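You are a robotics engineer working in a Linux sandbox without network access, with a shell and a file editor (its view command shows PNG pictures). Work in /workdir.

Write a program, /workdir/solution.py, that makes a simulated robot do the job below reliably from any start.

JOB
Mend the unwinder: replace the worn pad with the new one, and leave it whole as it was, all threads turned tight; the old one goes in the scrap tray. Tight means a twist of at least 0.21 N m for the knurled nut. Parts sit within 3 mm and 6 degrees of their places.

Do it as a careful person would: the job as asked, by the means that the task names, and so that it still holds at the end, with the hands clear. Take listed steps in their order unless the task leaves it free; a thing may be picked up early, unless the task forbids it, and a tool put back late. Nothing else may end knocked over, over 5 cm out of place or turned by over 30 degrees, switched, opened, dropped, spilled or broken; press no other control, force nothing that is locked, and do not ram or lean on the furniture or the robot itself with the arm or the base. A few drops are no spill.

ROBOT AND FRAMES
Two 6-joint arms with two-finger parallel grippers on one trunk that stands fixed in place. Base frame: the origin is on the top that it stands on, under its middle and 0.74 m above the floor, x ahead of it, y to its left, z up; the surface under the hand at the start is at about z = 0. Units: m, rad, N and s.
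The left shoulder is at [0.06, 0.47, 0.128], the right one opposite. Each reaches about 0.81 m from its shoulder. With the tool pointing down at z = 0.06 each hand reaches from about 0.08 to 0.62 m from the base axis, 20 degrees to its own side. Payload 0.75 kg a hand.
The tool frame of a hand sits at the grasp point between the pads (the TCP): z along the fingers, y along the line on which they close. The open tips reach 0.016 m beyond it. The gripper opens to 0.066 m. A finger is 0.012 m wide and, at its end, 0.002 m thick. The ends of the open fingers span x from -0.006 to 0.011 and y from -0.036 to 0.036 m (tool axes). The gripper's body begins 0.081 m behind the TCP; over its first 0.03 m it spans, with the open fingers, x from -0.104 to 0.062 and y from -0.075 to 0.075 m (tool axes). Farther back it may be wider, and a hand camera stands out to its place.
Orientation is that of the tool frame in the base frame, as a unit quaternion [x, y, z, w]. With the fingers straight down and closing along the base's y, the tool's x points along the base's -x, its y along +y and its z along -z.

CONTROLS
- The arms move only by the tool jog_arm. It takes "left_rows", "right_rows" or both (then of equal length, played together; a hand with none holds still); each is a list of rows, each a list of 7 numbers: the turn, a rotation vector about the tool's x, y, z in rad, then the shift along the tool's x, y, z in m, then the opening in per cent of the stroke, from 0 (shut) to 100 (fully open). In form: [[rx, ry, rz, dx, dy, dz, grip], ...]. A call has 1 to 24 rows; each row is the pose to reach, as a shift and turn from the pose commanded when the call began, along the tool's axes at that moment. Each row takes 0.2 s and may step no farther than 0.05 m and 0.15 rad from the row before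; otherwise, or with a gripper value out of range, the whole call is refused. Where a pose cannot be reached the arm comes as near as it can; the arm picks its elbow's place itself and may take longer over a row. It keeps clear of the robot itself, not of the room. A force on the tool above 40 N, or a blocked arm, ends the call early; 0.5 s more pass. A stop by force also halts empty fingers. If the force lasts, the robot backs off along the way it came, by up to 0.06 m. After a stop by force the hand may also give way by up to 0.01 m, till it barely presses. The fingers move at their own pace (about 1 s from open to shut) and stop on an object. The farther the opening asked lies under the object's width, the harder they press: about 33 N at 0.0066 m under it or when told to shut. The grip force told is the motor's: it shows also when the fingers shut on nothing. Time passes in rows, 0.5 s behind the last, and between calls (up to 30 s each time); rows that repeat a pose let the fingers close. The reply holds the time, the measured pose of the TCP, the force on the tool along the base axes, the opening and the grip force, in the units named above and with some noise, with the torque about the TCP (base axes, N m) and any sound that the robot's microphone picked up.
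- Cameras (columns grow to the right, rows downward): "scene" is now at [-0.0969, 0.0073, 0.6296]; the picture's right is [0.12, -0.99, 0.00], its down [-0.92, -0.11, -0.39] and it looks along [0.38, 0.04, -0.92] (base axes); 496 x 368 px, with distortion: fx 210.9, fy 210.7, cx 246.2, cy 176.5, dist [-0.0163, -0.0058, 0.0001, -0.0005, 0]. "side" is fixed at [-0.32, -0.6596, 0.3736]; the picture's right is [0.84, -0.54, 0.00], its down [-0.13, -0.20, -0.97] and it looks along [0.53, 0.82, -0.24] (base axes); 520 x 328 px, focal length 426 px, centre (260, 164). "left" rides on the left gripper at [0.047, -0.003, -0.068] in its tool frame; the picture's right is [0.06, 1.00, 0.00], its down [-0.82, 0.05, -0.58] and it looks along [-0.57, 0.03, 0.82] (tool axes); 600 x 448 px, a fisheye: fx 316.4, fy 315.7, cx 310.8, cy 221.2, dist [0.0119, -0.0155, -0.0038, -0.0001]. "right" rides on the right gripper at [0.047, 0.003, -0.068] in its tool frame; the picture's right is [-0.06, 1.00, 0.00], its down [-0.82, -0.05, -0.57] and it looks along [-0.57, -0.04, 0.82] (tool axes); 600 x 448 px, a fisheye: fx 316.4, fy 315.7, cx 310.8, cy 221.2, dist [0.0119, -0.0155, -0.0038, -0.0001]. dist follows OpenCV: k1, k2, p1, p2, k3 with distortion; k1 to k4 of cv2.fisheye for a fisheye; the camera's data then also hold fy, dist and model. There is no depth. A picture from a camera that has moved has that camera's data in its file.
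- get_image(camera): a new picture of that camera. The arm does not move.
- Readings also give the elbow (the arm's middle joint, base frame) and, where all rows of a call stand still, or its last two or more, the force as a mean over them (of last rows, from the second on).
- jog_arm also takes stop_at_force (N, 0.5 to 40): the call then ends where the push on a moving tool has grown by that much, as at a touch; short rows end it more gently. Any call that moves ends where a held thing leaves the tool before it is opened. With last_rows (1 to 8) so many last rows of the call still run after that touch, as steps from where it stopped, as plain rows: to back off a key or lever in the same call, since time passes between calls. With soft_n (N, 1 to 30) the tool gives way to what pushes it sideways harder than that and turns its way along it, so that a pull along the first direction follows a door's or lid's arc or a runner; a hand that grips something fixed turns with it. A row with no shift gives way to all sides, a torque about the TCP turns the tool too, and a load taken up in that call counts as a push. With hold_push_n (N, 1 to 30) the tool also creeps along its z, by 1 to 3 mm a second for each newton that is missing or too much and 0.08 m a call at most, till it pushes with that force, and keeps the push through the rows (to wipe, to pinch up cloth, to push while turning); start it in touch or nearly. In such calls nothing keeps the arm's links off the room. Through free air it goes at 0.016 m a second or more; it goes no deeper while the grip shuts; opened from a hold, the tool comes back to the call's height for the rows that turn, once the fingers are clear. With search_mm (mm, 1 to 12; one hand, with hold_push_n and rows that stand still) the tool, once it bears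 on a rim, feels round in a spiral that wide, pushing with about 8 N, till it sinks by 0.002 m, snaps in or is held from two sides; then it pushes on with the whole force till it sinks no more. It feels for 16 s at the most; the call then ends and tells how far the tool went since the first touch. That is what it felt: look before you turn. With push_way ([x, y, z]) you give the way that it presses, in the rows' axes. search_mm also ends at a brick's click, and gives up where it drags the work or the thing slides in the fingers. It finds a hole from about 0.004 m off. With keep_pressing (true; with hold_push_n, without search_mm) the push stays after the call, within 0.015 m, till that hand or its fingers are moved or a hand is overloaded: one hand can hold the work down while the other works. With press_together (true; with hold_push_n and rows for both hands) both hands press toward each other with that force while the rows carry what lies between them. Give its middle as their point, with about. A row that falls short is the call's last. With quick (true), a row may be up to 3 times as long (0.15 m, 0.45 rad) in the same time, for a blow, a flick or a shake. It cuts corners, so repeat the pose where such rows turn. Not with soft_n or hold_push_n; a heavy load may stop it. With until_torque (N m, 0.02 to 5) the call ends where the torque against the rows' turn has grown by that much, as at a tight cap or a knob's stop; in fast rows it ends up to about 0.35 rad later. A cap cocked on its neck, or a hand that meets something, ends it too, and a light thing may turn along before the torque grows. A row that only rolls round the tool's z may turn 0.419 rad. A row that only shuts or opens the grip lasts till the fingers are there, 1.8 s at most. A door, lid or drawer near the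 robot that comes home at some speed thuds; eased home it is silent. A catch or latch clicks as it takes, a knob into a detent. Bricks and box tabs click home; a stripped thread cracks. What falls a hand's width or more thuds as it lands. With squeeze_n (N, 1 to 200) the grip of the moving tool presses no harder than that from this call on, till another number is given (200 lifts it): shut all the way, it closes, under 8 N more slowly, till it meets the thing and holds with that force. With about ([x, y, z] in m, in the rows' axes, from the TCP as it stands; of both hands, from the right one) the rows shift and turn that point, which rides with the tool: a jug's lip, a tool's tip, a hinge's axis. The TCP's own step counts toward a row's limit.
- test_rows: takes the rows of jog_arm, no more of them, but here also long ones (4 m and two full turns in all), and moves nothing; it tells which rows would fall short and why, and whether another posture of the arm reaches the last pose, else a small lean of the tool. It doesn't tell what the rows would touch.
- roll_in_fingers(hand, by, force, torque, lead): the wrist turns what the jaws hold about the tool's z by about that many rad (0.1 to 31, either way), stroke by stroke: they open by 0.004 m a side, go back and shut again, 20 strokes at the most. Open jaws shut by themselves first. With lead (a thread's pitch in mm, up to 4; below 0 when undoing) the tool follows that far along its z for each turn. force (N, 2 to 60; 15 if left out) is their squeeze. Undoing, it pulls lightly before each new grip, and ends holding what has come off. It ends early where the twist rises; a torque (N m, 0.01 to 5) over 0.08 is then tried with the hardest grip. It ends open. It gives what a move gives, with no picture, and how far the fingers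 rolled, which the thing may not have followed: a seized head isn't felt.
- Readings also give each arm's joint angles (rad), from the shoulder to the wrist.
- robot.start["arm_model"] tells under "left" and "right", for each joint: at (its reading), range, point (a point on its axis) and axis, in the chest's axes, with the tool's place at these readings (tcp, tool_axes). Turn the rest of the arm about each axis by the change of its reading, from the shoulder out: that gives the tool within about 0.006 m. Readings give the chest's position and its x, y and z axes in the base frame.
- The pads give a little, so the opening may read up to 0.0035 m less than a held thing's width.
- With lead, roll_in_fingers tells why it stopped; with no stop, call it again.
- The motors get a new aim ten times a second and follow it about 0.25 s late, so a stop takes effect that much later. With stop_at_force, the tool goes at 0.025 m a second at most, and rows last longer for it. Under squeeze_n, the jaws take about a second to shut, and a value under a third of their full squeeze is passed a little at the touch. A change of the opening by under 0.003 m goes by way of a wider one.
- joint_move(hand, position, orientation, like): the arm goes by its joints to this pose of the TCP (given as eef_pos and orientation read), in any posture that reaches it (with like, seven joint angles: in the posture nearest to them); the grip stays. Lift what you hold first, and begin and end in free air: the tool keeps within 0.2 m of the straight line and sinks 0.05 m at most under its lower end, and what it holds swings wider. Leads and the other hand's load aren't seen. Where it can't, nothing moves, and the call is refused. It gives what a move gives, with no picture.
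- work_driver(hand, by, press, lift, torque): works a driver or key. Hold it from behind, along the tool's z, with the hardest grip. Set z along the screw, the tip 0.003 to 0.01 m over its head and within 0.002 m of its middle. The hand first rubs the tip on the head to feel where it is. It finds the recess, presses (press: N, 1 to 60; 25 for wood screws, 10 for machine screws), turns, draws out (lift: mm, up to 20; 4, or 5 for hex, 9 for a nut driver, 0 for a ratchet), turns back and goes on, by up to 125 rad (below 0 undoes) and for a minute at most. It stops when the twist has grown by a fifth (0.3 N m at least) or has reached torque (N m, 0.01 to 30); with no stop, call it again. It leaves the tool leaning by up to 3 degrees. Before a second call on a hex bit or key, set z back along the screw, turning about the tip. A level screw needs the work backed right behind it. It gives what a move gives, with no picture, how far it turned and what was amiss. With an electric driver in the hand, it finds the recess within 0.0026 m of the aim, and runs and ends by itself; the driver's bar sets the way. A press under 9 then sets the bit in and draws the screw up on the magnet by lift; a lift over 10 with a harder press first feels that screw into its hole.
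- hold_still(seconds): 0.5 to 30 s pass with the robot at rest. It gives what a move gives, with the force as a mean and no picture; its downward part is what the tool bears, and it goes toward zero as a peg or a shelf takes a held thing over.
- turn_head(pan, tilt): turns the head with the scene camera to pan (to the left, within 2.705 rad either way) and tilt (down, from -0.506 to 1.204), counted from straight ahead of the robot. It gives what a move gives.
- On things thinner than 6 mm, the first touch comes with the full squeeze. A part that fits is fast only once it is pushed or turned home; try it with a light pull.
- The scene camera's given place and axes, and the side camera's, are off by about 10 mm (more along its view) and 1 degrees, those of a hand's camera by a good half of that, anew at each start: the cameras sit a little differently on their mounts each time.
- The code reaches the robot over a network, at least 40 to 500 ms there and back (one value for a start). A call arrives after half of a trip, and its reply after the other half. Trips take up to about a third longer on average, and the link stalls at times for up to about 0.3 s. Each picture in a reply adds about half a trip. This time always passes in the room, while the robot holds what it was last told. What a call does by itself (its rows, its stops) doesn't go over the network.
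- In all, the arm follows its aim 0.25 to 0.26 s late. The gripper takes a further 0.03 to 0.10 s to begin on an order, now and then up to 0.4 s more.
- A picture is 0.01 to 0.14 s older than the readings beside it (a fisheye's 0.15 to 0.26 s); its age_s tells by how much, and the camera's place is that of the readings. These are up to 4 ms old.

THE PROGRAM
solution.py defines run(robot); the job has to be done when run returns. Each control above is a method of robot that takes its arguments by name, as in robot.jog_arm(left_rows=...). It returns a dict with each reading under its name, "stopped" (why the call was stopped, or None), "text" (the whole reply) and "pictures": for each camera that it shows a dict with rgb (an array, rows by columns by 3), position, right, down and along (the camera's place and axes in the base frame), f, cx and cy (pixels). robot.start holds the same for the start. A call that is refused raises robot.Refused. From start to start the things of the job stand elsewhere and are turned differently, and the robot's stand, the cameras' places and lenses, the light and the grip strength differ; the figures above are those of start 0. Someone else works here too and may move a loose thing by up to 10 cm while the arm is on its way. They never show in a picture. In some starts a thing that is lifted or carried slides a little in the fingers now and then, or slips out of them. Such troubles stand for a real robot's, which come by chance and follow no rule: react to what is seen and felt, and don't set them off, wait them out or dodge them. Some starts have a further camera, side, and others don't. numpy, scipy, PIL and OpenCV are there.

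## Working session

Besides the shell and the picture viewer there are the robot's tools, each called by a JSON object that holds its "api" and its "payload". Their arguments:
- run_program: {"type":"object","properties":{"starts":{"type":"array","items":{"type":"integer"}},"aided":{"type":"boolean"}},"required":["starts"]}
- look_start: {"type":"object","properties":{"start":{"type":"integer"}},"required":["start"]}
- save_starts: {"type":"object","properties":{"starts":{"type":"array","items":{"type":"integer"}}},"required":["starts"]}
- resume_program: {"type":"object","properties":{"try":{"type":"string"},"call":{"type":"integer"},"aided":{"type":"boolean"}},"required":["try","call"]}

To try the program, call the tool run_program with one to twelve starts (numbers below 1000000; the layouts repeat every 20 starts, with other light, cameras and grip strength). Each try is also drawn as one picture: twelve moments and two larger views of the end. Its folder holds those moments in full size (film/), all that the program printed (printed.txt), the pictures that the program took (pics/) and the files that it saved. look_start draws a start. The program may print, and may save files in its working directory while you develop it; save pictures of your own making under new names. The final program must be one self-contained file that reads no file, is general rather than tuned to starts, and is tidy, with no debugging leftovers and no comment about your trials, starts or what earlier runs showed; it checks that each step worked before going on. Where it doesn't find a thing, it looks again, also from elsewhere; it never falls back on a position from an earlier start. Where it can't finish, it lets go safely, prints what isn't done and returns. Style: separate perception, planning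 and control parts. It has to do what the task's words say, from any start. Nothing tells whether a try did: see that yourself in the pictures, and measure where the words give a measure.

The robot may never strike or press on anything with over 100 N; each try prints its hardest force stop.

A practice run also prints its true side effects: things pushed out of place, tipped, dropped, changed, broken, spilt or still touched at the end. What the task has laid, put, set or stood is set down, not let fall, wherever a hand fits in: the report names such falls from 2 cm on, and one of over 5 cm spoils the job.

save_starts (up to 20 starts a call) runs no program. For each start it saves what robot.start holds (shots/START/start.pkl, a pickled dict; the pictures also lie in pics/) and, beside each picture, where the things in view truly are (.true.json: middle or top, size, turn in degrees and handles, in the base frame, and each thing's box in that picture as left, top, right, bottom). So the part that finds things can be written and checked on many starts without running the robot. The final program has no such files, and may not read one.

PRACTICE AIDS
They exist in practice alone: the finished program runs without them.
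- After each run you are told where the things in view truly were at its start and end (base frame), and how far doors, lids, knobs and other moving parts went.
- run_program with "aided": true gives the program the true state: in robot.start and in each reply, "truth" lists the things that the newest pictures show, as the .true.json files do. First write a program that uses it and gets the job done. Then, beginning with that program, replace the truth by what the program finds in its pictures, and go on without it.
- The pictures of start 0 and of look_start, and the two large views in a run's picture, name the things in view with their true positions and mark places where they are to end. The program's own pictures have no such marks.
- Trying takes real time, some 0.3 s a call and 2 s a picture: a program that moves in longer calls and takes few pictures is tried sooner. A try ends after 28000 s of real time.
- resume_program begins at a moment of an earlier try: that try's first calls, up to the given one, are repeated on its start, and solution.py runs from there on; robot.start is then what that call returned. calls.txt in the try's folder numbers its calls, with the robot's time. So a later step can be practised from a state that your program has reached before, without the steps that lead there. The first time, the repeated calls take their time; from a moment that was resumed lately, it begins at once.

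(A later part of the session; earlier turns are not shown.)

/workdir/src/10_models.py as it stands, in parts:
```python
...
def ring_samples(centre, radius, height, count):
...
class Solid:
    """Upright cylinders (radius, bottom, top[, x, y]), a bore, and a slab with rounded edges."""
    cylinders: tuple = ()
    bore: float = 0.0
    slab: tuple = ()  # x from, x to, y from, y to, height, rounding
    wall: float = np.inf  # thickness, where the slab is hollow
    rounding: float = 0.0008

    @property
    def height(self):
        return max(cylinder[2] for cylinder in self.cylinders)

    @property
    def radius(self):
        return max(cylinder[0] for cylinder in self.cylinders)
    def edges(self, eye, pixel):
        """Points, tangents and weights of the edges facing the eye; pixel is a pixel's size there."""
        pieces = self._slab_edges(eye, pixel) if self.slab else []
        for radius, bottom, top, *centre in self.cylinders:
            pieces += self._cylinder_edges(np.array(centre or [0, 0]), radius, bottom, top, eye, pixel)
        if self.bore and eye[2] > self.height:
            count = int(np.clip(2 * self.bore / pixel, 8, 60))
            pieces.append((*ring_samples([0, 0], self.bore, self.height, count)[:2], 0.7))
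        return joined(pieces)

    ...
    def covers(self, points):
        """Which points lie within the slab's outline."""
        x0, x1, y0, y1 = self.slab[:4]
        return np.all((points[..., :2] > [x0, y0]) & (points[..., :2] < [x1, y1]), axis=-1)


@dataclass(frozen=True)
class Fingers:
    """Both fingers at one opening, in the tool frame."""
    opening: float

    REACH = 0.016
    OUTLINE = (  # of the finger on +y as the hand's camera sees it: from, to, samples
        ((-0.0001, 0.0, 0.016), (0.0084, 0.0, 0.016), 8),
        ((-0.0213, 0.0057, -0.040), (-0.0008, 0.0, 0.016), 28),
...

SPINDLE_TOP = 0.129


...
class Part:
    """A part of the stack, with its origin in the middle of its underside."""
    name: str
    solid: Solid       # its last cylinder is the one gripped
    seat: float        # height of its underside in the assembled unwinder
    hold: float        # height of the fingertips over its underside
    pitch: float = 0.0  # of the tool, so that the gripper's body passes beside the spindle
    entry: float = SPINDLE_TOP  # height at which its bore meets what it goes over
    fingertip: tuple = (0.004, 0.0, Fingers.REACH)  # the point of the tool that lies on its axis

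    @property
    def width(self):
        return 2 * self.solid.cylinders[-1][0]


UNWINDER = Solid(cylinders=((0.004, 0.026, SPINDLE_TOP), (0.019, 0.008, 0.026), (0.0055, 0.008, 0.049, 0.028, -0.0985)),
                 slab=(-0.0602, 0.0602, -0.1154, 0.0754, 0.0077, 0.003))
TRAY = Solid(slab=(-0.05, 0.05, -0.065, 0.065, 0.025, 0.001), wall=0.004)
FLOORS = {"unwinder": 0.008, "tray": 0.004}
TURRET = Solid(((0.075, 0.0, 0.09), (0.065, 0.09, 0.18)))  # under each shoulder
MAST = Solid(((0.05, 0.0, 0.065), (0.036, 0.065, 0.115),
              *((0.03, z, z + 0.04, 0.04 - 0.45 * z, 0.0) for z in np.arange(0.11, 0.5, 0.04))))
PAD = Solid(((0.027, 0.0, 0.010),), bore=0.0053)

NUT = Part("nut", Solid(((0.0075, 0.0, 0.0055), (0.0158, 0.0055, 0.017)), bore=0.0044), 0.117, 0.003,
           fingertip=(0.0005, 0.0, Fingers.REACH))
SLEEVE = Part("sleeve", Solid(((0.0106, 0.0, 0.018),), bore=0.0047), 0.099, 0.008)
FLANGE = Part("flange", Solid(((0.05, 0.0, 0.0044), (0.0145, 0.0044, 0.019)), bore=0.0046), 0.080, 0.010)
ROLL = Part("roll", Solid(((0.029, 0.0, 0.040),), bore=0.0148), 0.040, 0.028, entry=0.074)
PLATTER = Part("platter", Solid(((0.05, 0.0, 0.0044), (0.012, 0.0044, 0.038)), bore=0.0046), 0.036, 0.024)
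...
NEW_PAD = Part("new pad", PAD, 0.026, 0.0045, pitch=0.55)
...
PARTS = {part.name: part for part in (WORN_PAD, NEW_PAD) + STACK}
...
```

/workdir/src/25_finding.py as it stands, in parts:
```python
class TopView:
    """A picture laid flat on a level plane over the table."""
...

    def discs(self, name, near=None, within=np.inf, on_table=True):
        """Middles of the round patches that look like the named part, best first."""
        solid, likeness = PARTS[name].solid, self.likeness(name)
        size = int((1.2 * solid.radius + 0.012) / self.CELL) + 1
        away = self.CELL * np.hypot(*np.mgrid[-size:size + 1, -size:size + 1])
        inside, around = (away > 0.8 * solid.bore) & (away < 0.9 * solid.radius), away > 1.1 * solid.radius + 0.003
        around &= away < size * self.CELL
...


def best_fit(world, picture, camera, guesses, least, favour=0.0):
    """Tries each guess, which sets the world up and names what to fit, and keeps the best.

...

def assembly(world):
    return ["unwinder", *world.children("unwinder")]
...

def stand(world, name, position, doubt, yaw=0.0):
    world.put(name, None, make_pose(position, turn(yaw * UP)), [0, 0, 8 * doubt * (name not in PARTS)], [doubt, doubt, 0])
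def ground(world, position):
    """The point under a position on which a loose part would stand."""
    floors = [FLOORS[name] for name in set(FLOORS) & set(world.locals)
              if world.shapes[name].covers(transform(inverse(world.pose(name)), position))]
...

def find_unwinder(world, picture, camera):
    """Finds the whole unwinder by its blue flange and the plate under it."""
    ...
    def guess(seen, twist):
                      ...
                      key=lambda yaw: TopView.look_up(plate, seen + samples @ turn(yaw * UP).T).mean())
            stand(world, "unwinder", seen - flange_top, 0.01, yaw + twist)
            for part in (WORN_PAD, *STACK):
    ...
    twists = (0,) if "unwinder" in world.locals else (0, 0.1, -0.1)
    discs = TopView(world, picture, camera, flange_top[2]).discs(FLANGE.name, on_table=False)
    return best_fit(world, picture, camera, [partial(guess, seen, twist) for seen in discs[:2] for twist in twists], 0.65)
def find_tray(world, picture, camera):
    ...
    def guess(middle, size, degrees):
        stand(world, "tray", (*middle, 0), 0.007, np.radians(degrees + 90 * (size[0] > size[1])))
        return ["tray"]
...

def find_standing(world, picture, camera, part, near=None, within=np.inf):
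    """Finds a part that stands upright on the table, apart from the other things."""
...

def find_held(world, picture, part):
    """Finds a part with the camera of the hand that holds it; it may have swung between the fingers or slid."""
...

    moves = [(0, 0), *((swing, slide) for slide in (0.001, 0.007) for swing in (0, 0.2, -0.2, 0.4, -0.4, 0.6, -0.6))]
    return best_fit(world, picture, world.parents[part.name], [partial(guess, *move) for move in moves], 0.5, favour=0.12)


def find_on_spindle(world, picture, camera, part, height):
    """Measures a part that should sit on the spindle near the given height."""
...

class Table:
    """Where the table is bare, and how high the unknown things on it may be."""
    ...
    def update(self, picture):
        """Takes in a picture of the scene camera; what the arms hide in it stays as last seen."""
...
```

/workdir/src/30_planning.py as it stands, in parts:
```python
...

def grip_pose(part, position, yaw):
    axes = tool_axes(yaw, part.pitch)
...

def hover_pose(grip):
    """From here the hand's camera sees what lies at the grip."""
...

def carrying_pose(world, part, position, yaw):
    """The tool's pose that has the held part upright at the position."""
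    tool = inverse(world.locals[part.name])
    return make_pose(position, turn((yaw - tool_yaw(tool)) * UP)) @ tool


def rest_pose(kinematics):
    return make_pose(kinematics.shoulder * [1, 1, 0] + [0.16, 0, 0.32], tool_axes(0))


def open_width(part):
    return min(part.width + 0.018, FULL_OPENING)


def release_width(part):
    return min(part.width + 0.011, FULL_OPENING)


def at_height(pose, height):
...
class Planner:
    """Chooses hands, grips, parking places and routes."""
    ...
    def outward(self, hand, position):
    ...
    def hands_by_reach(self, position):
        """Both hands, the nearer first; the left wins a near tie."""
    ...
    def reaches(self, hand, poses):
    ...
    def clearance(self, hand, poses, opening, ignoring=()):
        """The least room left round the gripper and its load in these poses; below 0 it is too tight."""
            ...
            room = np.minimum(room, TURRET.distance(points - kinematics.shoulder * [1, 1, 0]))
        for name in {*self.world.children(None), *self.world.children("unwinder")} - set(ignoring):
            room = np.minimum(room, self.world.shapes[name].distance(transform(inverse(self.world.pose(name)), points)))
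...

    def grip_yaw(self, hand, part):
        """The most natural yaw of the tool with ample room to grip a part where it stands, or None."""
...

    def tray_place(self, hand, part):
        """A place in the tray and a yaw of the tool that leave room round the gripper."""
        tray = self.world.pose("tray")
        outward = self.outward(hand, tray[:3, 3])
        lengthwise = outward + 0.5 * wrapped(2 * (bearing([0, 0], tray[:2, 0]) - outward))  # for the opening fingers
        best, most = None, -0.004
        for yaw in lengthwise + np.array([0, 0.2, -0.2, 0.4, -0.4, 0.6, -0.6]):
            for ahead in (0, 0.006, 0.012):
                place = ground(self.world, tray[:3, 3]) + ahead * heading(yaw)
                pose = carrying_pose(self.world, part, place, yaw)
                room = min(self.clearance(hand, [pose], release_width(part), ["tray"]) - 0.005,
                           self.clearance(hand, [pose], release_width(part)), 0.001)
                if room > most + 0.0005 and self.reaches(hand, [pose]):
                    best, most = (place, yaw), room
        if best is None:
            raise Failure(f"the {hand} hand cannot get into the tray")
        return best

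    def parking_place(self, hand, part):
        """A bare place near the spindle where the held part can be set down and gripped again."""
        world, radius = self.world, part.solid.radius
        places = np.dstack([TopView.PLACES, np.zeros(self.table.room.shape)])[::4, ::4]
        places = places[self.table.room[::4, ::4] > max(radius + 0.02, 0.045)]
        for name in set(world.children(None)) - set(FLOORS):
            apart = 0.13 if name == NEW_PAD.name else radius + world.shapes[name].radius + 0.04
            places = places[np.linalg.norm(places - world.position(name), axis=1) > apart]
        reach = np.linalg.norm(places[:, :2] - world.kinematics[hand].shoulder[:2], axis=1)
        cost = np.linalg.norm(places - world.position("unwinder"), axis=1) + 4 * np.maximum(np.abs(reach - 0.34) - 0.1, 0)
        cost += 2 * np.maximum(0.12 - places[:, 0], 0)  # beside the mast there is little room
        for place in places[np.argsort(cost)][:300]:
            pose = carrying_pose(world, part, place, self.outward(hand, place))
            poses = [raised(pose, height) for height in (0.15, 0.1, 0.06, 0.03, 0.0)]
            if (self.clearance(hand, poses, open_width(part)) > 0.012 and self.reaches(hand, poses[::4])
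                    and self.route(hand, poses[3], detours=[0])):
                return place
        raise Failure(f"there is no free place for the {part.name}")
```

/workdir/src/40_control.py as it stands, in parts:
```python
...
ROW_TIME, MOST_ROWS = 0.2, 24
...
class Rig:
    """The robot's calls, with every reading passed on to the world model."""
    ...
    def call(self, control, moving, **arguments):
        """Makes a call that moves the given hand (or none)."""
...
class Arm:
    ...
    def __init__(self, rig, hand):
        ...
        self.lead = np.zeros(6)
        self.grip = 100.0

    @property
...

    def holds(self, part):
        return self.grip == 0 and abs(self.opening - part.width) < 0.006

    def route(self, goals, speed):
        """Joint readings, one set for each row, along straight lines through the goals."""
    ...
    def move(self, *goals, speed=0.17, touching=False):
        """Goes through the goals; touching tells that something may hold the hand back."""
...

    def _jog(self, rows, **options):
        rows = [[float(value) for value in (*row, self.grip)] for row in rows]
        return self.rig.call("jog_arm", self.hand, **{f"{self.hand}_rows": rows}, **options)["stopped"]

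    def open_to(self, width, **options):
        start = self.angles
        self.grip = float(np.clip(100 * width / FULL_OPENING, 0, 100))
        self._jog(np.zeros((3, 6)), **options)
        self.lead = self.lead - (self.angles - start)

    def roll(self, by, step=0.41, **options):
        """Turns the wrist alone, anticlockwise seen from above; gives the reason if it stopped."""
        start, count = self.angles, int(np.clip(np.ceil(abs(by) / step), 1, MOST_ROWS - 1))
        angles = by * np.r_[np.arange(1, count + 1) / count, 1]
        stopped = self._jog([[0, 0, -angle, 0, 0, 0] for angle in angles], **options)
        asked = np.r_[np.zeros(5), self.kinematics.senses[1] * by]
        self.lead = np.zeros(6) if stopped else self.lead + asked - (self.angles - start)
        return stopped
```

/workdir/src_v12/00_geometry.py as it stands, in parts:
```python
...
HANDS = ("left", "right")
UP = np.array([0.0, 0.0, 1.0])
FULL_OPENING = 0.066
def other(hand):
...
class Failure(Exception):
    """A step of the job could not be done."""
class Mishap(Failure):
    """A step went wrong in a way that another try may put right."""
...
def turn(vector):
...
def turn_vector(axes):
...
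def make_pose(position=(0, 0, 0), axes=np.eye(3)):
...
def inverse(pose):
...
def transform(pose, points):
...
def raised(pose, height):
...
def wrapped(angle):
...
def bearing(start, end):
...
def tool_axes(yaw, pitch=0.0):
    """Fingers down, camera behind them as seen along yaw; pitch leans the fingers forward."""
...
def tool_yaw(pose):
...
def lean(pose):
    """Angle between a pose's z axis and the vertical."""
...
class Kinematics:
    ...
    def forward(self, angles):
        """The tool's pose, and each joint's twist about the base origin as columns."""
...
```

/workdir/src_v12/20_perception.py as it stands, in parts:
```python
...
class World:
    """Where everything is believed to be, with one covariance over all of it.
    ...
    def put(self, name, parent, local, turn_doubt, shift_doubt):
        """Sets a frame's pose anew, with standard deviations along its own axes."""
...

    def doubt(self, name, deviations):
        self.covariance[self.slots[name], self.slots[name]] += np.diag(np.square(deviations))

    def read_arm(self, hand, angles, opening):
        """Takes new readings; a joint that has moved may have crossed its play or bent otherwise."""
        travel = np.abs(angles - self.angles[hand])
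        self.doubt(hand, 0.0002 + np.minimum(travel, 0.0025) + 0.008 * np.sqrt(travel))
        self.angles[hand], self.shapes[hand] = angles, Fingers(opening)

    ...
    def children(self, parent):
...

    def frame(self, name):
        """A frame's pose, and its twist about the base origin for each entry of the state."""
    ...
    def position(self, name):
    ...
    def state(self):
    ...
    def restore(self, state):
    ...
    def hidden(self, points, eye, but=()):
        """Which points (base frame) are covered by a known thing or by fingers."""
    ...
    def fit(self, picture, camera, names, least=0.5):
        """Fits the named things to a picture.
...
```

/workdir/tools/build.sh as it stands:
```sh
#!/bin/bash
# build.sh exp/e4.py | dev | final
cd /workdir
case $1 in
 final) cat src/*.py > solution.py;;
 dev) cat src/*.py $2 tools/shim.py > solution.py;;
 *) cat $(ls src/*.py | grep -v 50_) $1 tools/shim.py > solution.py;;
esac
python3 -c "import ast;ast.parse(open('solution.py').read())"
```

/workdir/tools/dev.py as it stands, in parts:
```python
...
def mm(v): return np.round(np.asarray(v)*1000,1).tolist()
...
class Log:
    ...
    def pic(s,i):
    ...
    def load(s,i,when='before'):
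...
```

View /workdir/view/a.png

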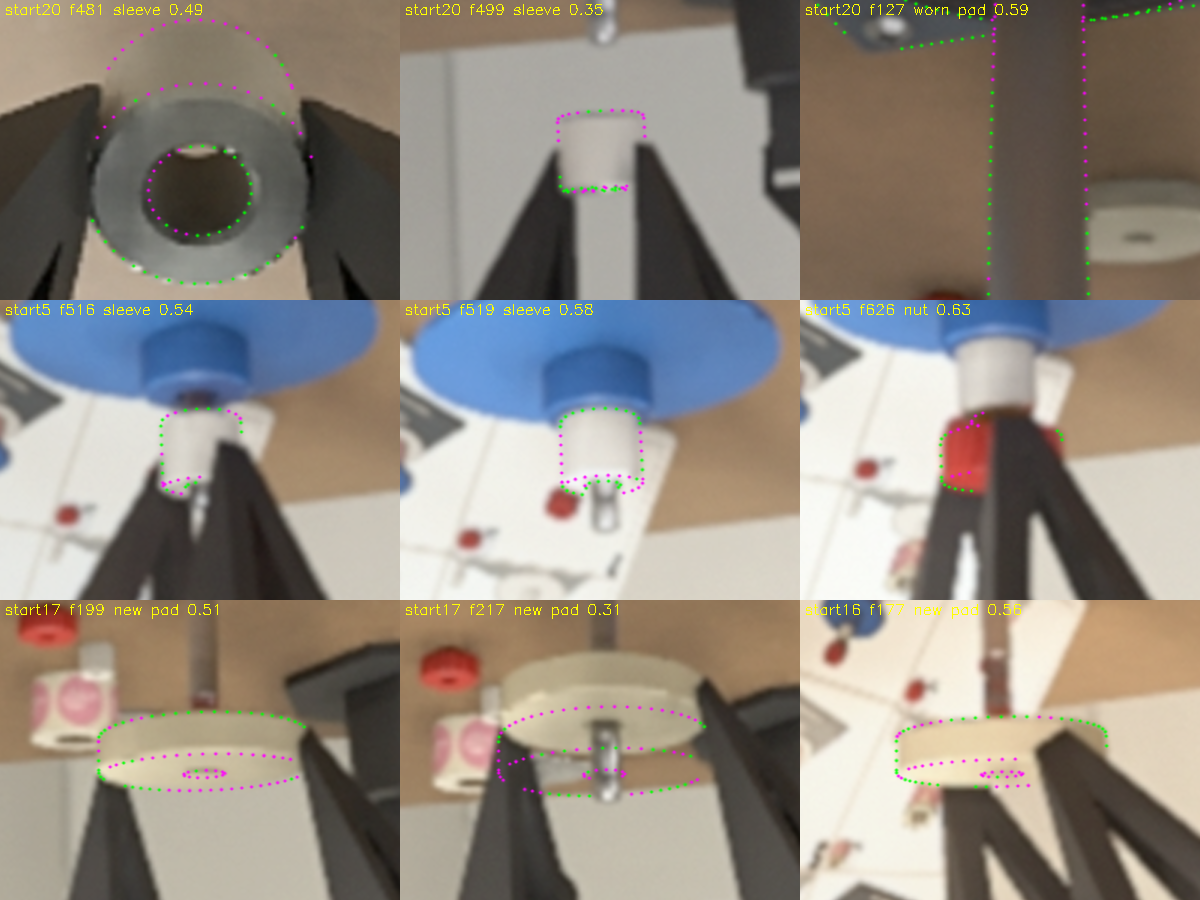

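```bash
cd /workdir && cat > exp/keepout.py <<'E'


def run(robot):
    rig = Rig(robot); arm = rig.arms['right']
    arm.move(rest_pose(arm.kinematics))
    arm.move(make_pose([0.26, -0.3, 0.15], tool_axes(0, 0.3)))
    origin = inverse(arm.kinematics.forward(arm.angles + arm.lead)[0])
    def test(pose):
        step = origin @ pose
        return robot.test_rows(right_rows=[[*map(float, turn_vector(step[:3, :3])), *map(float, step[:3, 3]), 100.0]])
    for z in (0.06, 0.0):
        r = test(make_pose([0.185, -0.32, z], tool_axes(0, 0.55))); print({k: v for k, v in r.items() if k != 'pictures'})
    def ok(pose):
        return 'meet' not in test(pose)['text']
    def lowest(x, y, yaw, pitch):
        lo, hi = -0.02, 0.14
        if ok(make_pose([x, y, lo], tool_axes(yaw, pitch))): return -20
        for _ in range(5):
            mid = (lo + hi) / 2
            if ok(make_pose([x, y, mid], tool_axes(yaw, pitch))): hi = mid
            else: lo = mid
        return int(hi * 1000)
    for yaw in (-1.57, -1.0, -0.6, -0.3, 0, 0.4, 0.8, 1.57):
        print('yaw', yaw, [[lowest(x, y, yaw, 0.55) for x in (0.175, 0.19, 0.205)] for y in (-0.32, -0.3)])
    for pitch in (0, 0.3):
        print('pitch', pitch, [[lowest(x, -0.32, yaw, pitch) for x in (0.16, 0.19)] for yaw in (-0.8, 0, 0.8)])
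E
tools/build.sh exp/keepout.py
```

```text
(no output)
```

{"api": "run_program", "payload": {"starts": [8], "aided": true}}

```text
start 8: the program ran to its end; ended at 55 s after 134 calls; force stops 0; side effects: none; picture: runs/014_start8/film.png
truly, at the start (base frame, m): new pad middle [0.081, 0.166, 0.005], turned -27.0 degrees; spool platter middle [0.14, -0.05, 0.055], turned -90.0 degrees; sticker roll middle [0.14, -0.05, 0.06], turned -90.0 degrees; top flange middle [0.14, -0.05, 0.089], turned -90.0 degrees; spacer sleeve middle [0.14, -0.05, 0.108], turned -90.0 degrees; knurled nut middle [0.14, -0.05, 0.125], turned -90.0 degrees; pad tray top [0.19, -0.32, 0.004], turned -90.0 degrees; scrap tray middle [0.19, -0.32, 0.013], turned -90.0 degrees
truly, at the end (base frame, m): new pad middle [0.081, 0.166, 0.005], turned -27.0 degrees; spool platter middle [0.14, -0.05, 0.055], turned -90.0 degrees; sticker roll middle [0.14, -0.05, 0.06], turned -90.0 degrees; top flange middle [0.14, -0.05, 0.089], turned -90.0 degrees; spacer sleeve middle [0.14, -0.05, 0.108], turned -90.0 degrees; knurled nut middle [0.14, -0.05, 0.125], turned -90.0 degrees; pad tray top [0.19, -0.32, 0.004], turned -90.0 degrees; scrap tray middle [0.19, -0.32, 0.013], turned -90.0 degrees; unwinder leaflet middle [0.361, -0.005, 0.133], turned -86.0 degrees
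2, 0.004], 'size': [0.124, 0.094], 'yaw': -90.0}, {'name': 'scrap tray', 'centre': [0.19, -0.32, 0.013], 'size': [0.13, 0.1, 0.025], 'yaw': -90.0, 'tilt': 0, 'foot_top_z': [0.0, 0.025]}, {'name': 'unwinder leaflet', 'centre': [0.361, -0.005, 0.133], 'size': [0.42, 0.193, 0.265], 'yaw': -86.0, 'tilt': 0, 'foot_top_z': [0.0, 0.265]}]}
{'stopped': None, 'text': "right hand would fall short: row 1 (row 1: the arm would meet the robot's body; short by 0.022 m and 0.035 rad; no clear posture reaches the last pose from here; it does with the tool turned by [-0.227, 0.0, -0.14] rad about the base axes)", 'right hand would fall short': "row 1 (row 1: the arm would meet the robot's body; short by 0.022 m and 0.035 rad; no clear posture reaches the last pose from here; it does with the tool turned by [-0.227, 0.0, -0.14] rad about the base axes)", 'truth': [{'name': 'new pad', 'centre': [0.081, 0.166, 0.005], 'size': [0.054, 0.054, 0.01], 'yaw': -27.0, 'tilt': 0, 'foot_top_z': [0.0, 0.01]}, {'name': 'spool platter', 'centre': [0.14, -0.05, 0.055], 'size': [0.1, 0.1, 0.038], 'yaw': -90.0, 'tilt': 0, 'foot_top_z': [0.036, 0.074]}, {'name': 'sticker roll', 'centre': [0.14, -0.05, 0.06], 'size': [0.058, 0.058, 0.04], 'yaw': -90.0, 'tilt': 0, 'foot_top_z': [0.04, 0.08]}, {'name': 'top flange', 'centre': [0.14, -0.05, 0.089], 'size': [0.1, 0.1, 0.019], 'yaw': -90.0, 'tilt': 0, 'foot_top_z': [0.08, 0.099]}, {'name': 'spacer sleeve', 'centre': [0.14, -0.05, 0.108], 'size': [0.021, 0.02, 0.018], 'yaw': -90.0, 'tilt': 0, 'foot_top_z': [0.099, 0.117]}, {'name': 'knurled nut', 'centre': [0.14, -0.05, 0.125], 'size': [0.031, 0.031, 0.017], 'yaw': -90.0, 'tilt': 0, 'foot_top_z': [0.117, 0.134]}, {'name': 'pad tray', 'top': [0.19, -0.32, 0.004], 'size': [0.124, 0.094], 'yaw': -90.0}, {'name': 'scrap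 tray', 'centre': [0.19, -0.32, 0.013], 'size': [0.13, 0.1, 0.025], 'yaw': -90.0, 'tilt': 0, 'foot_top_z': [0.0, 0.025]}, {'name': 'unwinder leaflet', 'centre': [0.361, -0.005, 0.133], 'size': [0.42, 0.193, 0.265], 'yaw': -86.0, 'tilt': 0, 'foot_top_z': [0.0, 0.265]}]}
yaw -1.57 [[-20, -20, -20], [-20, -20, -20]]
yaw -1.0 [[-20, -20, -20], [-20, -20, -20]]
yaw -0.6 [[-20, -20, -20], [-20, -20, -20]]
yaw -0.3 [[25, -20, -20], [-20, -20, -20]]
yaw 0 [[30, 30, 10], [-20, -20, -20]]
yaw 0.4 [[25, 10, -20], [-20, -20, -20]]
yaw 0.8 [[50, -20, -20], [-9, -20, -20]]
yaw 1.57 [[35, 15, -20], [-20, -20, -20]]
pitch 0 [[10, -20], [-9, -20], [-20, -20]]
pitch 0.3 [[-20, -20], [20, -20], [30, -20]]
```

```bash
cd /workdir && cat > tools/inhand.py <<'E'
import sys; sys.path.insert(0,'/workdir/tools')
from dev import *
import os
for run in sorted(sum([glob.glob(f'/workdir/runs/{a}*') for a in sys.argv[1:]],[])):
    L=pickle.load(open(run+'/log.pkl','rb')); out={}
    for f in L['fits']:
        _,loc,par,_=f['before']['state']
        for n,p in par.items():
            if n in PARTS and p in HANDS and f['names'][0]=='unwinder':
                part=PARTS[n]; T=loc[n]; a=T[:3,2]; swing=np.degrees(np.arctan2(a[0],-a[2]))
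                tip=transform(inverse(T),part.fingertip)
                out.setdefault(n,[]).append((swing,np.hypot(*tip[:2])*1000,(tip[2]-part.hold)*1000))
    print(os.path.basename(run),*[f"{n[:6]}:{np.min(v,0)[0]:.0f}..{np.max(v,0)[0]:.0f}/{np.max(v,0)[1]:.1f}/{np.min(v,0)[2]:.0f}..{np.max(v,0)[2]:.0f}" for n,v in out.items()])
E
python3 tools/inhand.py 012 013; python3 - <<'E'
import sys; sys.path.insert(0,'/workdir/tools')
from dev import *
L=Log('013_start16'); w=L.w
sc=[i for i,p in enumerate(L.L['pics']) if p['camera']=='scene']; print(sc)
L.load(len(L.fits)-1,'after'); tb=Table(w,L.pic(sc[0]))
for i in sc[1:]: tb.update(L.pic(i))
P=Planner(w,tb); part=NEW_PAD; hand='left'; print(w.parents)
places=np.dstack([TopView.PLACES, np.zeros(tb.room.shape)])[::4, ::4][tb.room[::4, ::4] > .047]
for name in set(w.children(None)) - set(FLOORS): places = places[np.linalg.norm(places - w.position(name), axis=1) > .027 + w.shapes[name].radius + 0.04]
reach = np.linalg.norm(places[:, :2] - w.kinematics[hand].shoulder[:2], axis=1)
cost = np.linalg.norm(places - w.position("unwinder"), axis=1) + 4 * np.maximum(np.abs(reach - 0.34) - 0.1, 0)+2 * np.maximum(0.12 - places[:, 0], 0)
print(len(places))
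for place in places[np.argsort(cost)][:600:25]:
    pose = carrying_pose(w, part, place, P.outward(hand, place)); poses = [raised(pose, height) for height in (0.15, 0.1, 0.06, 0.03, 0.0)]
    print(mm(place), mm(P.clearance(hand, poses, open_width(part))), P.reaches(hand, poses[::4]), P.route(hand, poses[3], detours=[0]) is not None)
E
```

```text
012_start14 nut:-2..-0/0.9/1..1 sleeve:-1..1/1.3/-1..2 flange:-3..0/2.1/-1..2 roll:-2..-0/0.5/-0..1 platte:-3..-0/1.0/0..1 worn p:-32..-32/0.5/1..1 new pa:-32..-32/1.2/1..1
012_start18 nut:-1..-0/1.0/0..2 sleeve:-0..2/2.7/-1..0 flange:-4..-0/1.4/1..1 roll:-0..0/0.6/-0..0 platte:-3..-0/0.8/-0..0 worn p:-32..-32/0.3/1..1 new pa:-35..-32/1.6/1..1
012_start21 nut:-2..0/1.2/1..3 sleeve:-0..1/1.3/-0..1 flange:-0..0/0.6/1..2 roll:-1..0/1.6/1..5 platte:-3..-0/2.8/0..1 worn p:-32..-32/0.2/0..1 new pa:-32..-32/0.7/1..1
012_start26 nut:-2..-0/0.8/-0..1 sleeve:-0..2/1.4/0..1 flange:-3..0/3.2/-1..1 roll:-2..1/1.1/-0..1 platte:-3..0/1.6/-0..1 worn p:-32..-32/0.6/-0..0 new pa:-36..-32/3.1/1..1
012_start3 nut:-0..-0/0.9/-0..1 sleeve:-0..0/1.1/0..1 flange:-0..-0/0.5/1..1 roll:0..1/0.4/0..1 platte:-0..-0/0.8/2..2 worn p:-33..-32/0.3/1..1
012_start4 nut:-2..-0/1.1/-2..0 sleeve:-0..1/1.1/-0..3 flange:-3..0/1.6/0..8 roll:-1..-0/1.6/1..1 platte:0..0/0.7/-1..5 worn p:-33..-32/1.3/1..1 new pa:-36..-32/0.8/0..1
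013_start10 nut:-2..-0/1.4/-1..0 sleeve:0..2/2.5/-0..1 flange:-3..0/0.9/-0..1 roll:-1..0/1.0/0..1 platte:-5..1/1.1/-1..2 worn p:-32..-32/0.4/1..1 new pa:-32..-32/0.2/0..0
013_start11 nut:-3..-1/1.2/0..3 sleeve:0..2/1.1/-1..2 flange:-3..0/0.8/-0..0 roll:-1..0/0.3/-0..1 platte:-6..-0/1.5/1..2 worn p:-32..-32/1.0/1..2 new pa:-32..-32/0.9/0..0
013_start12 nut:-2..1/1.1/-0..0 sleeve:0..1/1.3/-0..1 flange:-4..-1/1.5/-2..1 roll:-1..-0/1.1/-1..1 platte:-0..0/1.1/0..1 worn p:-33..-32/1.8/2..2 new pa:-33..-33/0.4/1..1
013_start13 nut:-2..-1/1.0/0..2 sleeve:-0..2/0.6/-1..2 flange:-1..0/0.7/1..2 roll:-1..0/0.4/1..1 platte:-3..-0/0.6/-0..0 worn p:-32..-31/0.9/1..1 new pa:-33..-31/0.2/-0..-0
013_start16 nut:-1..-0/1.3/1..1 sleeve:0..1/0.3/-0..0 flange:-0..-0/0.3/1..1 roll:0..1/1.0/1..1 platte:-0..0/0.6/1..1 worn p:-32..-32/1.2/0..1 new pa:-41..-32/2.9/0..1
013_start17 nut:-1..0/0.8/-1..1 sleeve:-2..1/0.8/-0..2 flange:-5..-0/1.2/-1..0 roll:-2..-1/2.3/0..1 platte:-1..0/0.4/1..1 worn p:-33..-32/0.2/1..1 new pa:-35..-31/0.9/-1..-0
013_start19 nut:-2..1/2.2/-1..3 sleeve:1..1/1.2/0..1 flange:-4..0/1.1/0..1 roll:-1..0/0.9/0..1 platte:-6..-0/1.7/1..1 worn p:-33..-33/1.3/1..2 new pa:-36..-32/1.3/0..1
013_start20 nut:-4..2/1.0/-2..1 sleeve:-0..1/1.0/-0..1 flange:-1..0/1.1/-0..2 roll:-1..0/0.7/1..1 platte:-2..0/0.6/-0..0 worn p:-33..-32/1.5/1..1 new pa:-32..-32/1.2/-0..-0
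013_start35 nut:-2..0/1.2/1..2 sleeve:-0..2/1.3/-0..1 flange:-1..-0/1.3/0..1 roll:-2..1/1.7/-0..1 platte:-3..-0/2.5/0..1 worn p:-32..-32/0.3/2..2 new pa:-33..-32/0.5/1..1
013_start5 nut:-2..1/1.8/0..3 sleeve:0..1/0.4/-0..1 flange:-2..0/1.3/-0..1 roll:-1..-0/1.2/1..2 platte:-1..0/0.6/-0..1 worn p:-33..-32/0.6/1..2 new pa:-33..-33/2.6/1..1
013_start7 nut:-3..-1/2.4/-1..2 sleeve:-1..0/1.8/1..1 flange:-3..0/1.0/1..1 roll:-1..0/2.0/-0..2 platte:-2..0/1.5/1..2 worn p:-32..-32/0.5/0..1 new pa:-32..-32/0.3/1..1
013_start8 nut:-1..-0/1.2/0..1 sleeve:0..1/1.6/-1..0 flange:-1..-0/0.8/0..1 roll:0..1/0.3/0..1 platte:-1..-0/0.5/1..1 worn p:-31..-31/1.2/-0..0 new pa:-33..-32/0.6/1..1
[4, 9, 22, 30, 38, 46, 54, 62, 91, 94]
{'left camera': 'left', 'right camera': 'right', 'scene camera': None, 'unwinder': None, 'worn pad': None, 'platter': None, 'roll': None, 'flange': None, 'sleeve': None, 'nut': None, 'tray': None, 'new pad': 'left'}
1380
[240.0, 78.0, 0.0] 9.7 False False
[228.0, 138.0, 0.0] -12.1 False False
[180.0, 102.0, 0.0] 5.7 False False
[156.0, 90.0, 0.0] 13.4 False False
[120.0, 66.0, 0.0] 21.3 False False
[204.0, 18.0, 0.0] 34.3 False False
[240.0, 6.0, 0.0] 8.4 False False
[228.0, -6.0, 0.0] 5.3 False False
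[456.0, 438.0, 0.0] 23.6 False False
[360.0, 474.0, 0.0] 52.8 False False
[336.0, 486.0, 0.0] 39.8 False False
[312.0, 498.0, 0.0] 12.3 False False
[444.0, 510.0, 0.0] 56.2 False False
[144.0, -30.0, 0.0] 2.3 False False
[240.0, -30.0, 0.0] -15.3 False True
[444.0, 546.0, 0.0] 81.1 False False
[456.0, 558.0, 0.0] 29.1 False False
[204.0, -42.0, 0.0] -20.2 False True
[240.0, 402.0, 0.0] -26.7 False True
[228.0, -54.0, 0.0] -21.1 True True
[204.0, -66.0, 0.0] -20.8 True False
[216.0, 414.0, 0.0] -38.9 False True
[228.0, 546.0, 0.0] -30.2 False True
[180.0, -102.0, 0.0] -20.5 True True
```

```bash
cd /workdir && cp -r src src_v13 && cat > tools/ed.py <<'E'
def sub(f,a,b,n=1):
    f='/workdir/'+f; s=open(f).read(); assert s.count(a)==n,(f,a,s.count(a)); open(f,'w').write(s.replace(a,b))
def span(f,a,b,new):
    f='/workdir/'+f; s=open(f).read(); assert s.count(a)==1,(a,s.count(a)); i=s.index(a); j=s.index(b,i+1) if b else len(s); open(f,'w').write(s[:i]+new+s[j:])
g,m,e,f,p,c,j=['src/'+n+'.py' for n in ('00_geometry','10_models','20_perception','25_finding','30_planning','40_control','50_job')]
E
python3 - <<'E'
import sys; sys.path.insert(0,'/workdir/tools')
from ed import *
# ---- models
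sub(m,'''    wall: float = np.inf  # thickness, where the slab is hollow
''','''    wall: float = np.inf  # thickness of sides and floor, where the slab is hollow
''')
sub(m,'''        if self.bore and eye[2] > self.height:
            count = int(np.clip(2 * self.bore / pixel, 8, 60))
            pieces.append((*ring_samples([0, 0], self.bore, self.height, count)[:2], 0.7))
''','''        if self.bore and not 0 < eye[2] < self.height:
            count = int(np.clip(2 * self.bore / pixel, 8, 60))
            pieces.append((*ring_samples([0, 0], self.bore, self.height * (eye[2] > 0), count)[:2], 0.7))
''')
sub(m,'''        return np.all((points[..., :2] > [x0, y0]) & (points[..., :2] < [x1, y1]), axis=-1)
''','''        return np.all((points[..., :2] > [x0, y0]) & (points[..., :2] < [x1, y1]), axis=-1)

    def tops(self, point):
        """Heights of the level faces under or over a point."""
        tops = [top for radius, _, top, *centre in self.cylinders if np.linalg.norm(point[:2] - (centre or [0, 0])) < radius]
        return tops + ([min(self.slab[4], self.wall)] if self.slab and self.covers(point) else [])

    def depth(self, tilt):
        """How far the lowest point lies under the origin when the axis is tilted."""
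        return max(radius * abs(np.sin(tilt)) - end * np.cos(tilt) for radius, *ends in self.cylinders for end in ends)
''')
sub(m,'''SPINDLE_TOP = 0.129
''','''SPINDLE_TOP, THREAD_END = 0.129, 0.113
''')
sub(m,'''    entry: float = SPINDLE_TOP  # height at which its bore meets what it goes over
''','''    ledges: tuple = (SPINDLE_TOP, THREAD_END)  # heights at which its bore may catch on the way down
''')
sub(m,'''        return 2 * self.solid.cylinders[-1][0]
''','''        return 2 * self.solid.cylinders[-1][0]

    def resting_pose(self, ground, yaw=0.0, tilt=0.0):
        """Its pose when it rests with its middle over a point, tilted toward yaw."""
        axes = turn(yaw * UP) @ turn([0, tilt, 0])
        return make_pose(ground + self.solid.depth(tilt) * UP - 0.5 * self.solid.height * axes[:, 2] * [1, 1, 0], axes)

    def attitudes(self):
        """The yaws and tilts in which it may come to rest after a fall, other than upright."""
        reversible = len(self.solid.cylinders) == 1
        leaning = [(0.0, 0.01), *((yaw, 0.4) for yaw in np.arange(6) * np.pi / 3)]
        lying = [(yaw, np.pi / 2) for yaw in np.arange(6 if reversible else 12) * np.pi / 6]
        return [(0.0, np.pi)] * (not reversible) + lying * (self.solid.height > self.solid.radius) + leaning
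''')
sub(m,'''FLOORS = {"unwinder": 0.008, "tray": 0.004}
TURRET = Solid(((0.075, 0.0, 0.09), (0.065, 0.09, 0.18)))  # under each shoulder
''','''TURRET = Solid(((0.1, 0.0, 0.08), (0.065, 0.08, 0.18)))  # under each shoulder
''')
sub(m,'''0.117, 0.003,
           fingertip=''','''0.117, 0.003,
           ledges=(SPINDLE_TOP,), fingertip=''')
sub(m,'entry=0.074','ledges=(0.074,)')
# ---- perception
sub(e,'''    def doubt(self, name, deviations):
        self.covariance[self.slots[name], self.slots[name]] += np.diag(np.square(deviations))
''','''    def doubt(self, name, deviations):
        self.covariance[self.slots[name], self.slots[name]] += np.diag(np.square(deviations))

    def doubt_level(self, name, deviations):
        """Like doubt, with the deviations along the base's axes."""
        spread = np.kron(np.eye(2), self.pose(name)[:3, :3].T) * deviations
        self.covariance[self.slots[name], self.slots[name]] += spread @ spread.T
''')
sub(e,'''    def frame(self, name):''','''    def resting(self):
        """The known things that are in no hand."""
        return self.children(None) + self.children("unwinder")

    def frame(self, name):''')
span(f,'    def discs(','def best_fit(','''    def discs(self, name):
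        """Middles of the round patches that look like the named part, best first, and whether table lies round each."""
        solid, likeness = PARTS[name].solid, self.likeness(name)
        size = int((1.2 * solid.radius + 0.012) / self.CELL) + 1
        away = self.CELL * np.hypot(*np.mgrid[-size:size + 1, -size:size + 1])
        inside, around = (away > 0.8 * solid.bore) & (away < 0.9 * solid.radius), away > 1.1 * solid.radius + 0.003
        around &= away < size * self.CELL
        score = cv2.filter2D(likeness, -1, inside / inside.sum() - around / around.sum())
        peaks = (score > 0.2) & (score == ndimage.maximum_filter(score, size))
        on_table = cv2.filter2D(self.likeness("table"), -1, around / around.sum()) > 0.15
        order = np.argsort(-score[peaks])
        return self.points[peaks][order], on_table[peaks][order]


''')
span(f,'def stand(','def find_unwinder(','''def stand(world, name, position, yaw, doubt):
    world.put(name, None, make_pose(position, turn(yaw * UP)), [0, 0, 8 * doubt], [doubt, doubt, 0])


def lay(world, part, position, yaw=0.0, tilt=0.0):
    """Takes a part to rest at a position; only a leaning one is free in its tilt and height."""
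    leaning = 0 < tilt < 1
    world.put(part.name, None, part.resting_pose(position, yaw, tilt), 0, 0)
    world.doubt_level(part.name, [0.15 * leaning, 0.15 * leaning, 0.2 * np.sin(tilt), 0.004, 0.004, 0.004 * leaning])


def ground(world, position, but=None):
    """The point under a position on which a loose part would rest."""
    tops = [world.position(name)[2] + top for name in world.resting() if name != but
            for top in world.shapes[name].tops(transform(inverse(world.pose(name)), position))]
    return np.r_[position[:2], max([0.0, *(top for top in tops if top < position[2])])]


''')
sub(f,'stand(world, "unwinder", seen - flange_top, 0.01, yaw + twist)','stand(world, "unwinder", seen - flange_top, yaw + twist, 0.01)')
sub(f,'.discs(FLANGE.name, on_table=False)','.discs(FLANGE.name)[0]')
sub(f,'stand(world, "tray", (*middle, 0), 0.007, np.radians(degrees + 90 * (size[0] > size[1])))','stand(world, "tray", (*middle, 0), np.radians(degrees + 90 * (size[0] > size[1])), 0.007)')
span(f,'def find_standing(','def find_held(','''def likely_places(world, picture, camera, part):
    """Points of the table, the tray or the unwinder on which something like the part seems to rest."""
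    eye, rise, places = world.position(World.CAMERAS[camera]), max(part.solid.cylinders)[2], []
    stacked = [PARTS[name] for name in world.children("unwinder") if name != part.name]
    for level in {0.0, *(under.seat + max(under.solid.cylinders)[2] for under in stacked if under.solid.radius > 0.02)}:
        for seen, on_table in zip(*TopView(world, picture, camera, level + rise).discs(part.name)):
            place = ground(world, seen * [1, 1, 0] + (level + 0.012) * UP, part.name)
            behind = eye + (seen - eye) * (eye[2] - place[2] - 0.002) / (eye[2] - seen[2])
            if (on_table or place[2] > 0) and place[2] > level - 0.002 and not world.hidden(behind[None], eye, [part.name])[0]:
                places.append(place)
    return places


def find_loose(world, picture, camera, part, near=np.zeros(3), within=np.inf):
    """Finds a loose part, as it was believed to lie, or upright, or as it may have fallen."""
    def as_believed():
        world.doubt_level(part.name, [0, 0, 0, 0.004, 0.004, 0])
        return [part.name]

    def guess(*placing):
        lay(world, part, *placing)
        return [part.name]

    places = [place for place in likely_places(world, picture, camera, part) if np.linalg.norm((place - near)[:2]) < within]
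    guesses = [as_believed] * (part.name in world.locals) + [partial(guess, place) for place in places[:5]]
    fallen = [partial(guess, place, *attitude) for place in places[:3] for attitude in part.attitudes()]
    return best_fit(world, picture, camera, guesses, 0.5, fallen)


def find_again(world, picture, camera, name, least=0.45):
    """Finds a thing that should still stand where it was."""
    def guess():
        world.doubt_level(name, [0, 0, 0, 0.002, 0.002, 0])
        return [name]

    return best_fit(world, picture, camera, [guess], least)


''')
span(f,'def best_fit(','def assembly(','''def best_fit(world, picture, camera, guesses, least, unlikely=()):
    """Tries each guess, which sets the world up and names what to fit, and keeps the best.

    An unlikely guess has to fit clearly better than the others.
    """
    before = best = world.state()
    best_merit = 0.0
    for guess, handicap in [*((guess, 0.0) for guess in guesses), *((guess, 0.1) for guess in unlikely)]:
        if best_merit + handicap > 0.9:
            break
        world.restore(before)
        merit = world.fit(picture, camera, guess(), least) - handicap
        if merit >= max(least, best_merit):
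            best, best_merit = world.state(), merit
    world.restore(best)
    return best_merit > 0


''')
sub(f,'''    moves = [(0, 0), *((swing, slide) for slide in (0.001, 0.007) for swing in (0, 0.2, -0.2, 0.4, -0.4, 0.6, -0.6))]
    return best_fit(world, picture, world.parents[part.name], [partial(guess, *move) for move in moves], 0.5, favour=0.12)
''','''    moved = [partial(guess, swing, slide) for swing in (0, 0.2, -0.2, 0.4, -0.4) for slide in (0.001, 0.007)]
    return best_fit(world, picture, world.parents[part.name], [partial(guess, 0, 0)], 0.45, moved)
''')
span(f,'def find_on_spindle(','class Table:','''def find_on_spindle(world, picture, camera, part, heights):
    """Measures a part that should sit on the spindle near one of the given heights."""
    def guess(height):
        world.put(part.name, "unwinder", make_pose(height * UP), [0.02, 0.02, 0], [0.0007, 0.0007, 0.002])
        return [part.name]

    return best_fit(world, picture, camera, [partial(guess, height) for height in heights], 0.55)


''')
sub(f,'set(FLOORS) & set(world.locals)','set(world.children(None)) - set(PARTS)')
# ---- planning
span(p,'def grip_pose(','def hover_pose(','''PITCHES = (-0.55, 0.92)  # beyond these the gripper's body comes too near the table


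def grip_pose(part, pose, axes):
    """The tool's pose, with the given axes, for gripping a part that has the given pose."""
    tip = transform(pose, part.hold * UP)
    if lean(pose) > 0.7:
        tip = transform(pose, np.mean(part.solid.cylinders[-1][1:]) * UP) + 0.005 * axes[:, 2]
    return make_pose(tip - axes @ part.fingertip, axes)


def spindle_grip(part, position, yaw):
    return grip_pose(part, make_pose(position), tool_axes(yaw, part.pitch))


''')
span(p,'def carrying_pose(','def rest_pose(','''def carrying_pose(world, part, position, yaw):
    """The tool's pose that has the held part resting on the position, as upright as the tool's pitch allows."""
    tool = inverse(world.locals[part.name])
    tool = make_pose(axes=turn(-tool_yaw(tool) * UP)) @ tool
    pitch = np.arctan2(tool[0, 2], -tool[2, 2])
    return part.resting_pose(position, yaw, pitch - np.clip(pitch, *PITCHES)) @ tool


def is_well_held(world, part):
    """Whether the held part lies in the fingers nearly as it was meant to."""
    tool = inverse(world.locals[part.name])
    slant = abs(np.pi - lean(tool) - part.pitch)
    if part is NUT:  # it has to turn true with the wrist
        return slant < 0.1 and np.linalg.norm(transform(tool, part.fingertip)[:2]) < 0.003
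    return slant < 0.2


''')
sub(p,'''        for name in {*self.world.children(None), *self.world.children("unwinder")} - set(ignoring):''','''        for name in set(self.world.resting()) - set(ignoring):''')
span(p,'    def grip_yaw(','    def tray_place(','''    def grip_choices(self, hand, part):
        """Axes of the tool for gripping a loose part, the most natural first.

        A fallen part is gripped at a pitch from which it can be turned toward upright.
        """
        pose = self.world.pose(part.name)
        tilt, toward = lean(pose), bearing([0, 0], pose[:2, 2])
        if tilt > 0.7 and part.solid.radius > part.width / 2:
            raise Failure(f"the {part.name} lies so that the fingers cannot get at its hub")
        if 0.12 < tilt < 3.0:
            return [tool_axes(toward + back, share * np.clip(part.pitch - tilt * np.cos(back), *PITCHES))
                    for share in (1, 0.6, 0) for back in (0, np.pi)]
        yaws = self.outward(hand, pose[:3, 3]) + np.array(sorted(np.arange(-15, 16) * 0.1, key=abs))
        return [tool_axes(yaw, part.pitch if tilt < 1 else PITCHES[0]) for yaw in yaws]

    def grip_axes(self, hand, part):
        """The first choice with ample room, or else the one with the most, or None."""
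        best, most = None, -0.002
        for axes in self.grip_choices(hand, part):
            grip = grip_pose(part, self.world.pose(part.name), axes)
            poses = [hover_pose(grip), *(raised(grip, height) for height in (0.07, 0.04, 0.02, 0.01, 0.0))]
            under = [name for name in self.world.resting() if name in PARTS and self.world.position(name)[2] < grip[2, 3] - 0.03]
            room = min(self.clearance(hand, poses, open_width(part), [part.name, other(hand)]), 0.006)
            if room > most + 0.0005 and self.reaches(hand, poses[::5]):
                best, most = axes, room
            if most == 0.006:
                break
        return best

    def choose_grip(self, part, target):
        """The hand and the tool's axes for taking a loose part to the tray, the unwinder or a free place."""
        for hand in self.hands_by_reach(self.world.position("tray" if target == "tray" else part.name)):
            axes = self.grip_axes(hand, part)
            if axes is not None and (target != "unwinder" or self.spindle_yaw(hand, part) is not None):
                return hand, axes
        raise Mishap(f"no hand can get at the {part.name}")

    def spindle_yaw(self, hand, part):
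        """The tool's yaw for moving a part along the spindle, or None."""
        position = self.world.position("unwinder") + part.seat * UP
        yaws = self.outward(hand, position) + np.array([0, 0.25, -0.25, 0.5, -0.5])
        ends = [raised(spindle_grip(part, position, yaws[0]), height) for height in (0, SPINDLE_TOP + 0.02 - part.seat)]
        if not self.reaches(hand, ends):
            return None
        ignoring = [*assembly(self.world), other(hand)]
        room = [min(self.clearance(hand, [spindle_grip(part, position, yaw)], open_width(part), ignoring), 0.006) for yaw in yaws]
        return yaws[np.argmax(room)]

''')
sub(p,'''            under = [name for name in self.world.resting() if name in PARTS and self.world.position(name)[2] < grip[2, 3] - 0.03]
''','')
span(p,'    def tray_place(',None,'''    def tray_place(self, hand, part):
        """A place in the tray and a yaw of the tool that leave room round the gripper."""
        tray = self.world.pose("tray")
        outward = self.outward(hand, tray[:3, 3])
        lengthwise = outward + 0.5 * wrapped(2 * (bearing([0, 0], tray[:2, 0]) - outward))  # for the opening fingers
        best, most = None, -0.004
        for yaw in lengthwise + np.array([0, 0.2, -0.2, 0.4, -0.4, 0.6, -0.6]):
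            for shift in ((0, 0), *((x, y) for x in (0, 0.008, -0.008) for y in (0.008, -0.008, 0.016, -0.016))):
                place = transform(tray, [*shift, TRAY.wall])
                pose = carrying_pose(self.world, part, place, yaw)
                room = min(self.clearance(hand, [pose], release_width(part), ["tray"]),
                           self.clearance(hand, [pose], release_width(part)) + 0.002, 0.002)
                if room > most + 0.0005 and self.reaches(hand, [pose]):
                    best, most = (place, yaw), room
                if most == 0.002:
                    return best
        if best is None:
            raise Mishap(f"the {hand} hand cannot get into the tray")
        return best

    def parking_place(self, hand, part):
        """A bare place near the spindle where the held part can be set down and gripped again, and the tool's yaw."""
        world, radius = self.world, part.solid.radius
        places = np.dstack([TopView.PLACES, np.zeros(self.table.room.shape)])[::4, ::4]
        places = places[self.table.room[::4, ::4] > max(radius + 0.02, 0.045)]
        for name in set(world.children(None)) & set(PARTS):
            apart = 0.13 if name == NEW_PAD.name else radius + world.shapes[name].radius + 0.04
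            places = places[np.linalg.norm(places - world.position(name), axis=1) > apart]
        reach = np.linalg.norm(places[:, :2] - world.kinematics[hand].shoulder[:2], axis=1)
        cost = np.linalg.norm(places - world.position("unwinder"), axis=1) + 4 * np.maximum(np.abs(reach - 0.34) - 0.1, 0)
        cost += 2 * np.maximum(0.12 - places[:, 0], 0)  # beside the mast there is little room
        askew = (0,) if is_well_held(world, part) and not part.pitch else (0, 1.0, -1.0, 1.6, -1.6)
        for place in places[np.argsort(cost)][:400]:
            for yaw in self.outward(hand, place) + np.array(askew):
                poses = [raised(carrying_pose(world, part, place, yaw), height) for height in (0.15, 0.1, 0.06, 0.03, 0.0)]
                if (self.clearance(hand, poses, open_width(part)) > 0.012 and self.reaches(hand, poses[2::2])
                        and self.route(hand, poses[3], detours=[0])):
                    return place, yaw
        raise Mishap(f"there is no free place for the {part.name}")
''')
# ---- control
span(c,'    def holds(','    def route(','''    def holds(self, part):
        return self.width < part.width and abs(self.opening - part.width) < 0.005

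''')
sub(c,'''        self.grip = 100.0
''','''        self.width = FULL_OPENING  # as asked of the fingers
''')
span(c,'    def _jog(',None,'''    def _jog(self, rows, **options):
        """Plays rows; gives the reason if they were not played to their end."""
        rows = [[float(value) for value in (*row, 100 * self.width / FULL_OPENING)] for row in rows]
        reply = self.rig.call("jog_arm", self.hand, **{f"{self.hand}_rows": rows}, **options)
        return reply["stopped"] or ("out of reach" if "out of reach" in reply["text"] else None)

    def open_to(self, width):
        start, self.width = self.angles, width
        self._jog(np.zeros((3, 6)))
        self.lead = self.lead - (self.angles - start)

    def roll(self, by, step=0.41, **until):
        """Turns the wrist alone, anticlockwise seen from above; tells whether an until_torque ended that early."""
        count = max(int(np.ceil(abs(by) / step)), 1)
        for first in range(0, count, MOST_ROWS - 1):
            start, angles = self.angles, by / count * np.arange(1, min(count - first + 1, MOST_ROWS))
            stopped = self._jog([[0, 0, -angle, 0, 0, 0] for angle in (*angles, angles[-1])], **until)
            asked = np.r_[np.zeros(5), self.kinematics.senses[1] * angles[-1]]
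            self.lead = np.zeros(6) if stopped else self.lead + asked - (self.angles - start)
            if stopped and "torque grew" in stopped:
                return True
            if stopped:
                raise Mishap(f"the {self.hand} wrist was stopped ({stopped})")
        return False
''')
E
grep -n "gap(\|lean(" src/50_job.py | head -20
```

```text
108:        return found and abs(self.height_of(part) - part.seat) < 0.002 and lean(self.world.pose(part.name)) < 0.07
124:        if gap(self.arms[hand].pose, pose)[0] > 0.02:
137:            if gap(self.arms[hand].pose, rest)[0] > 0.03:
```

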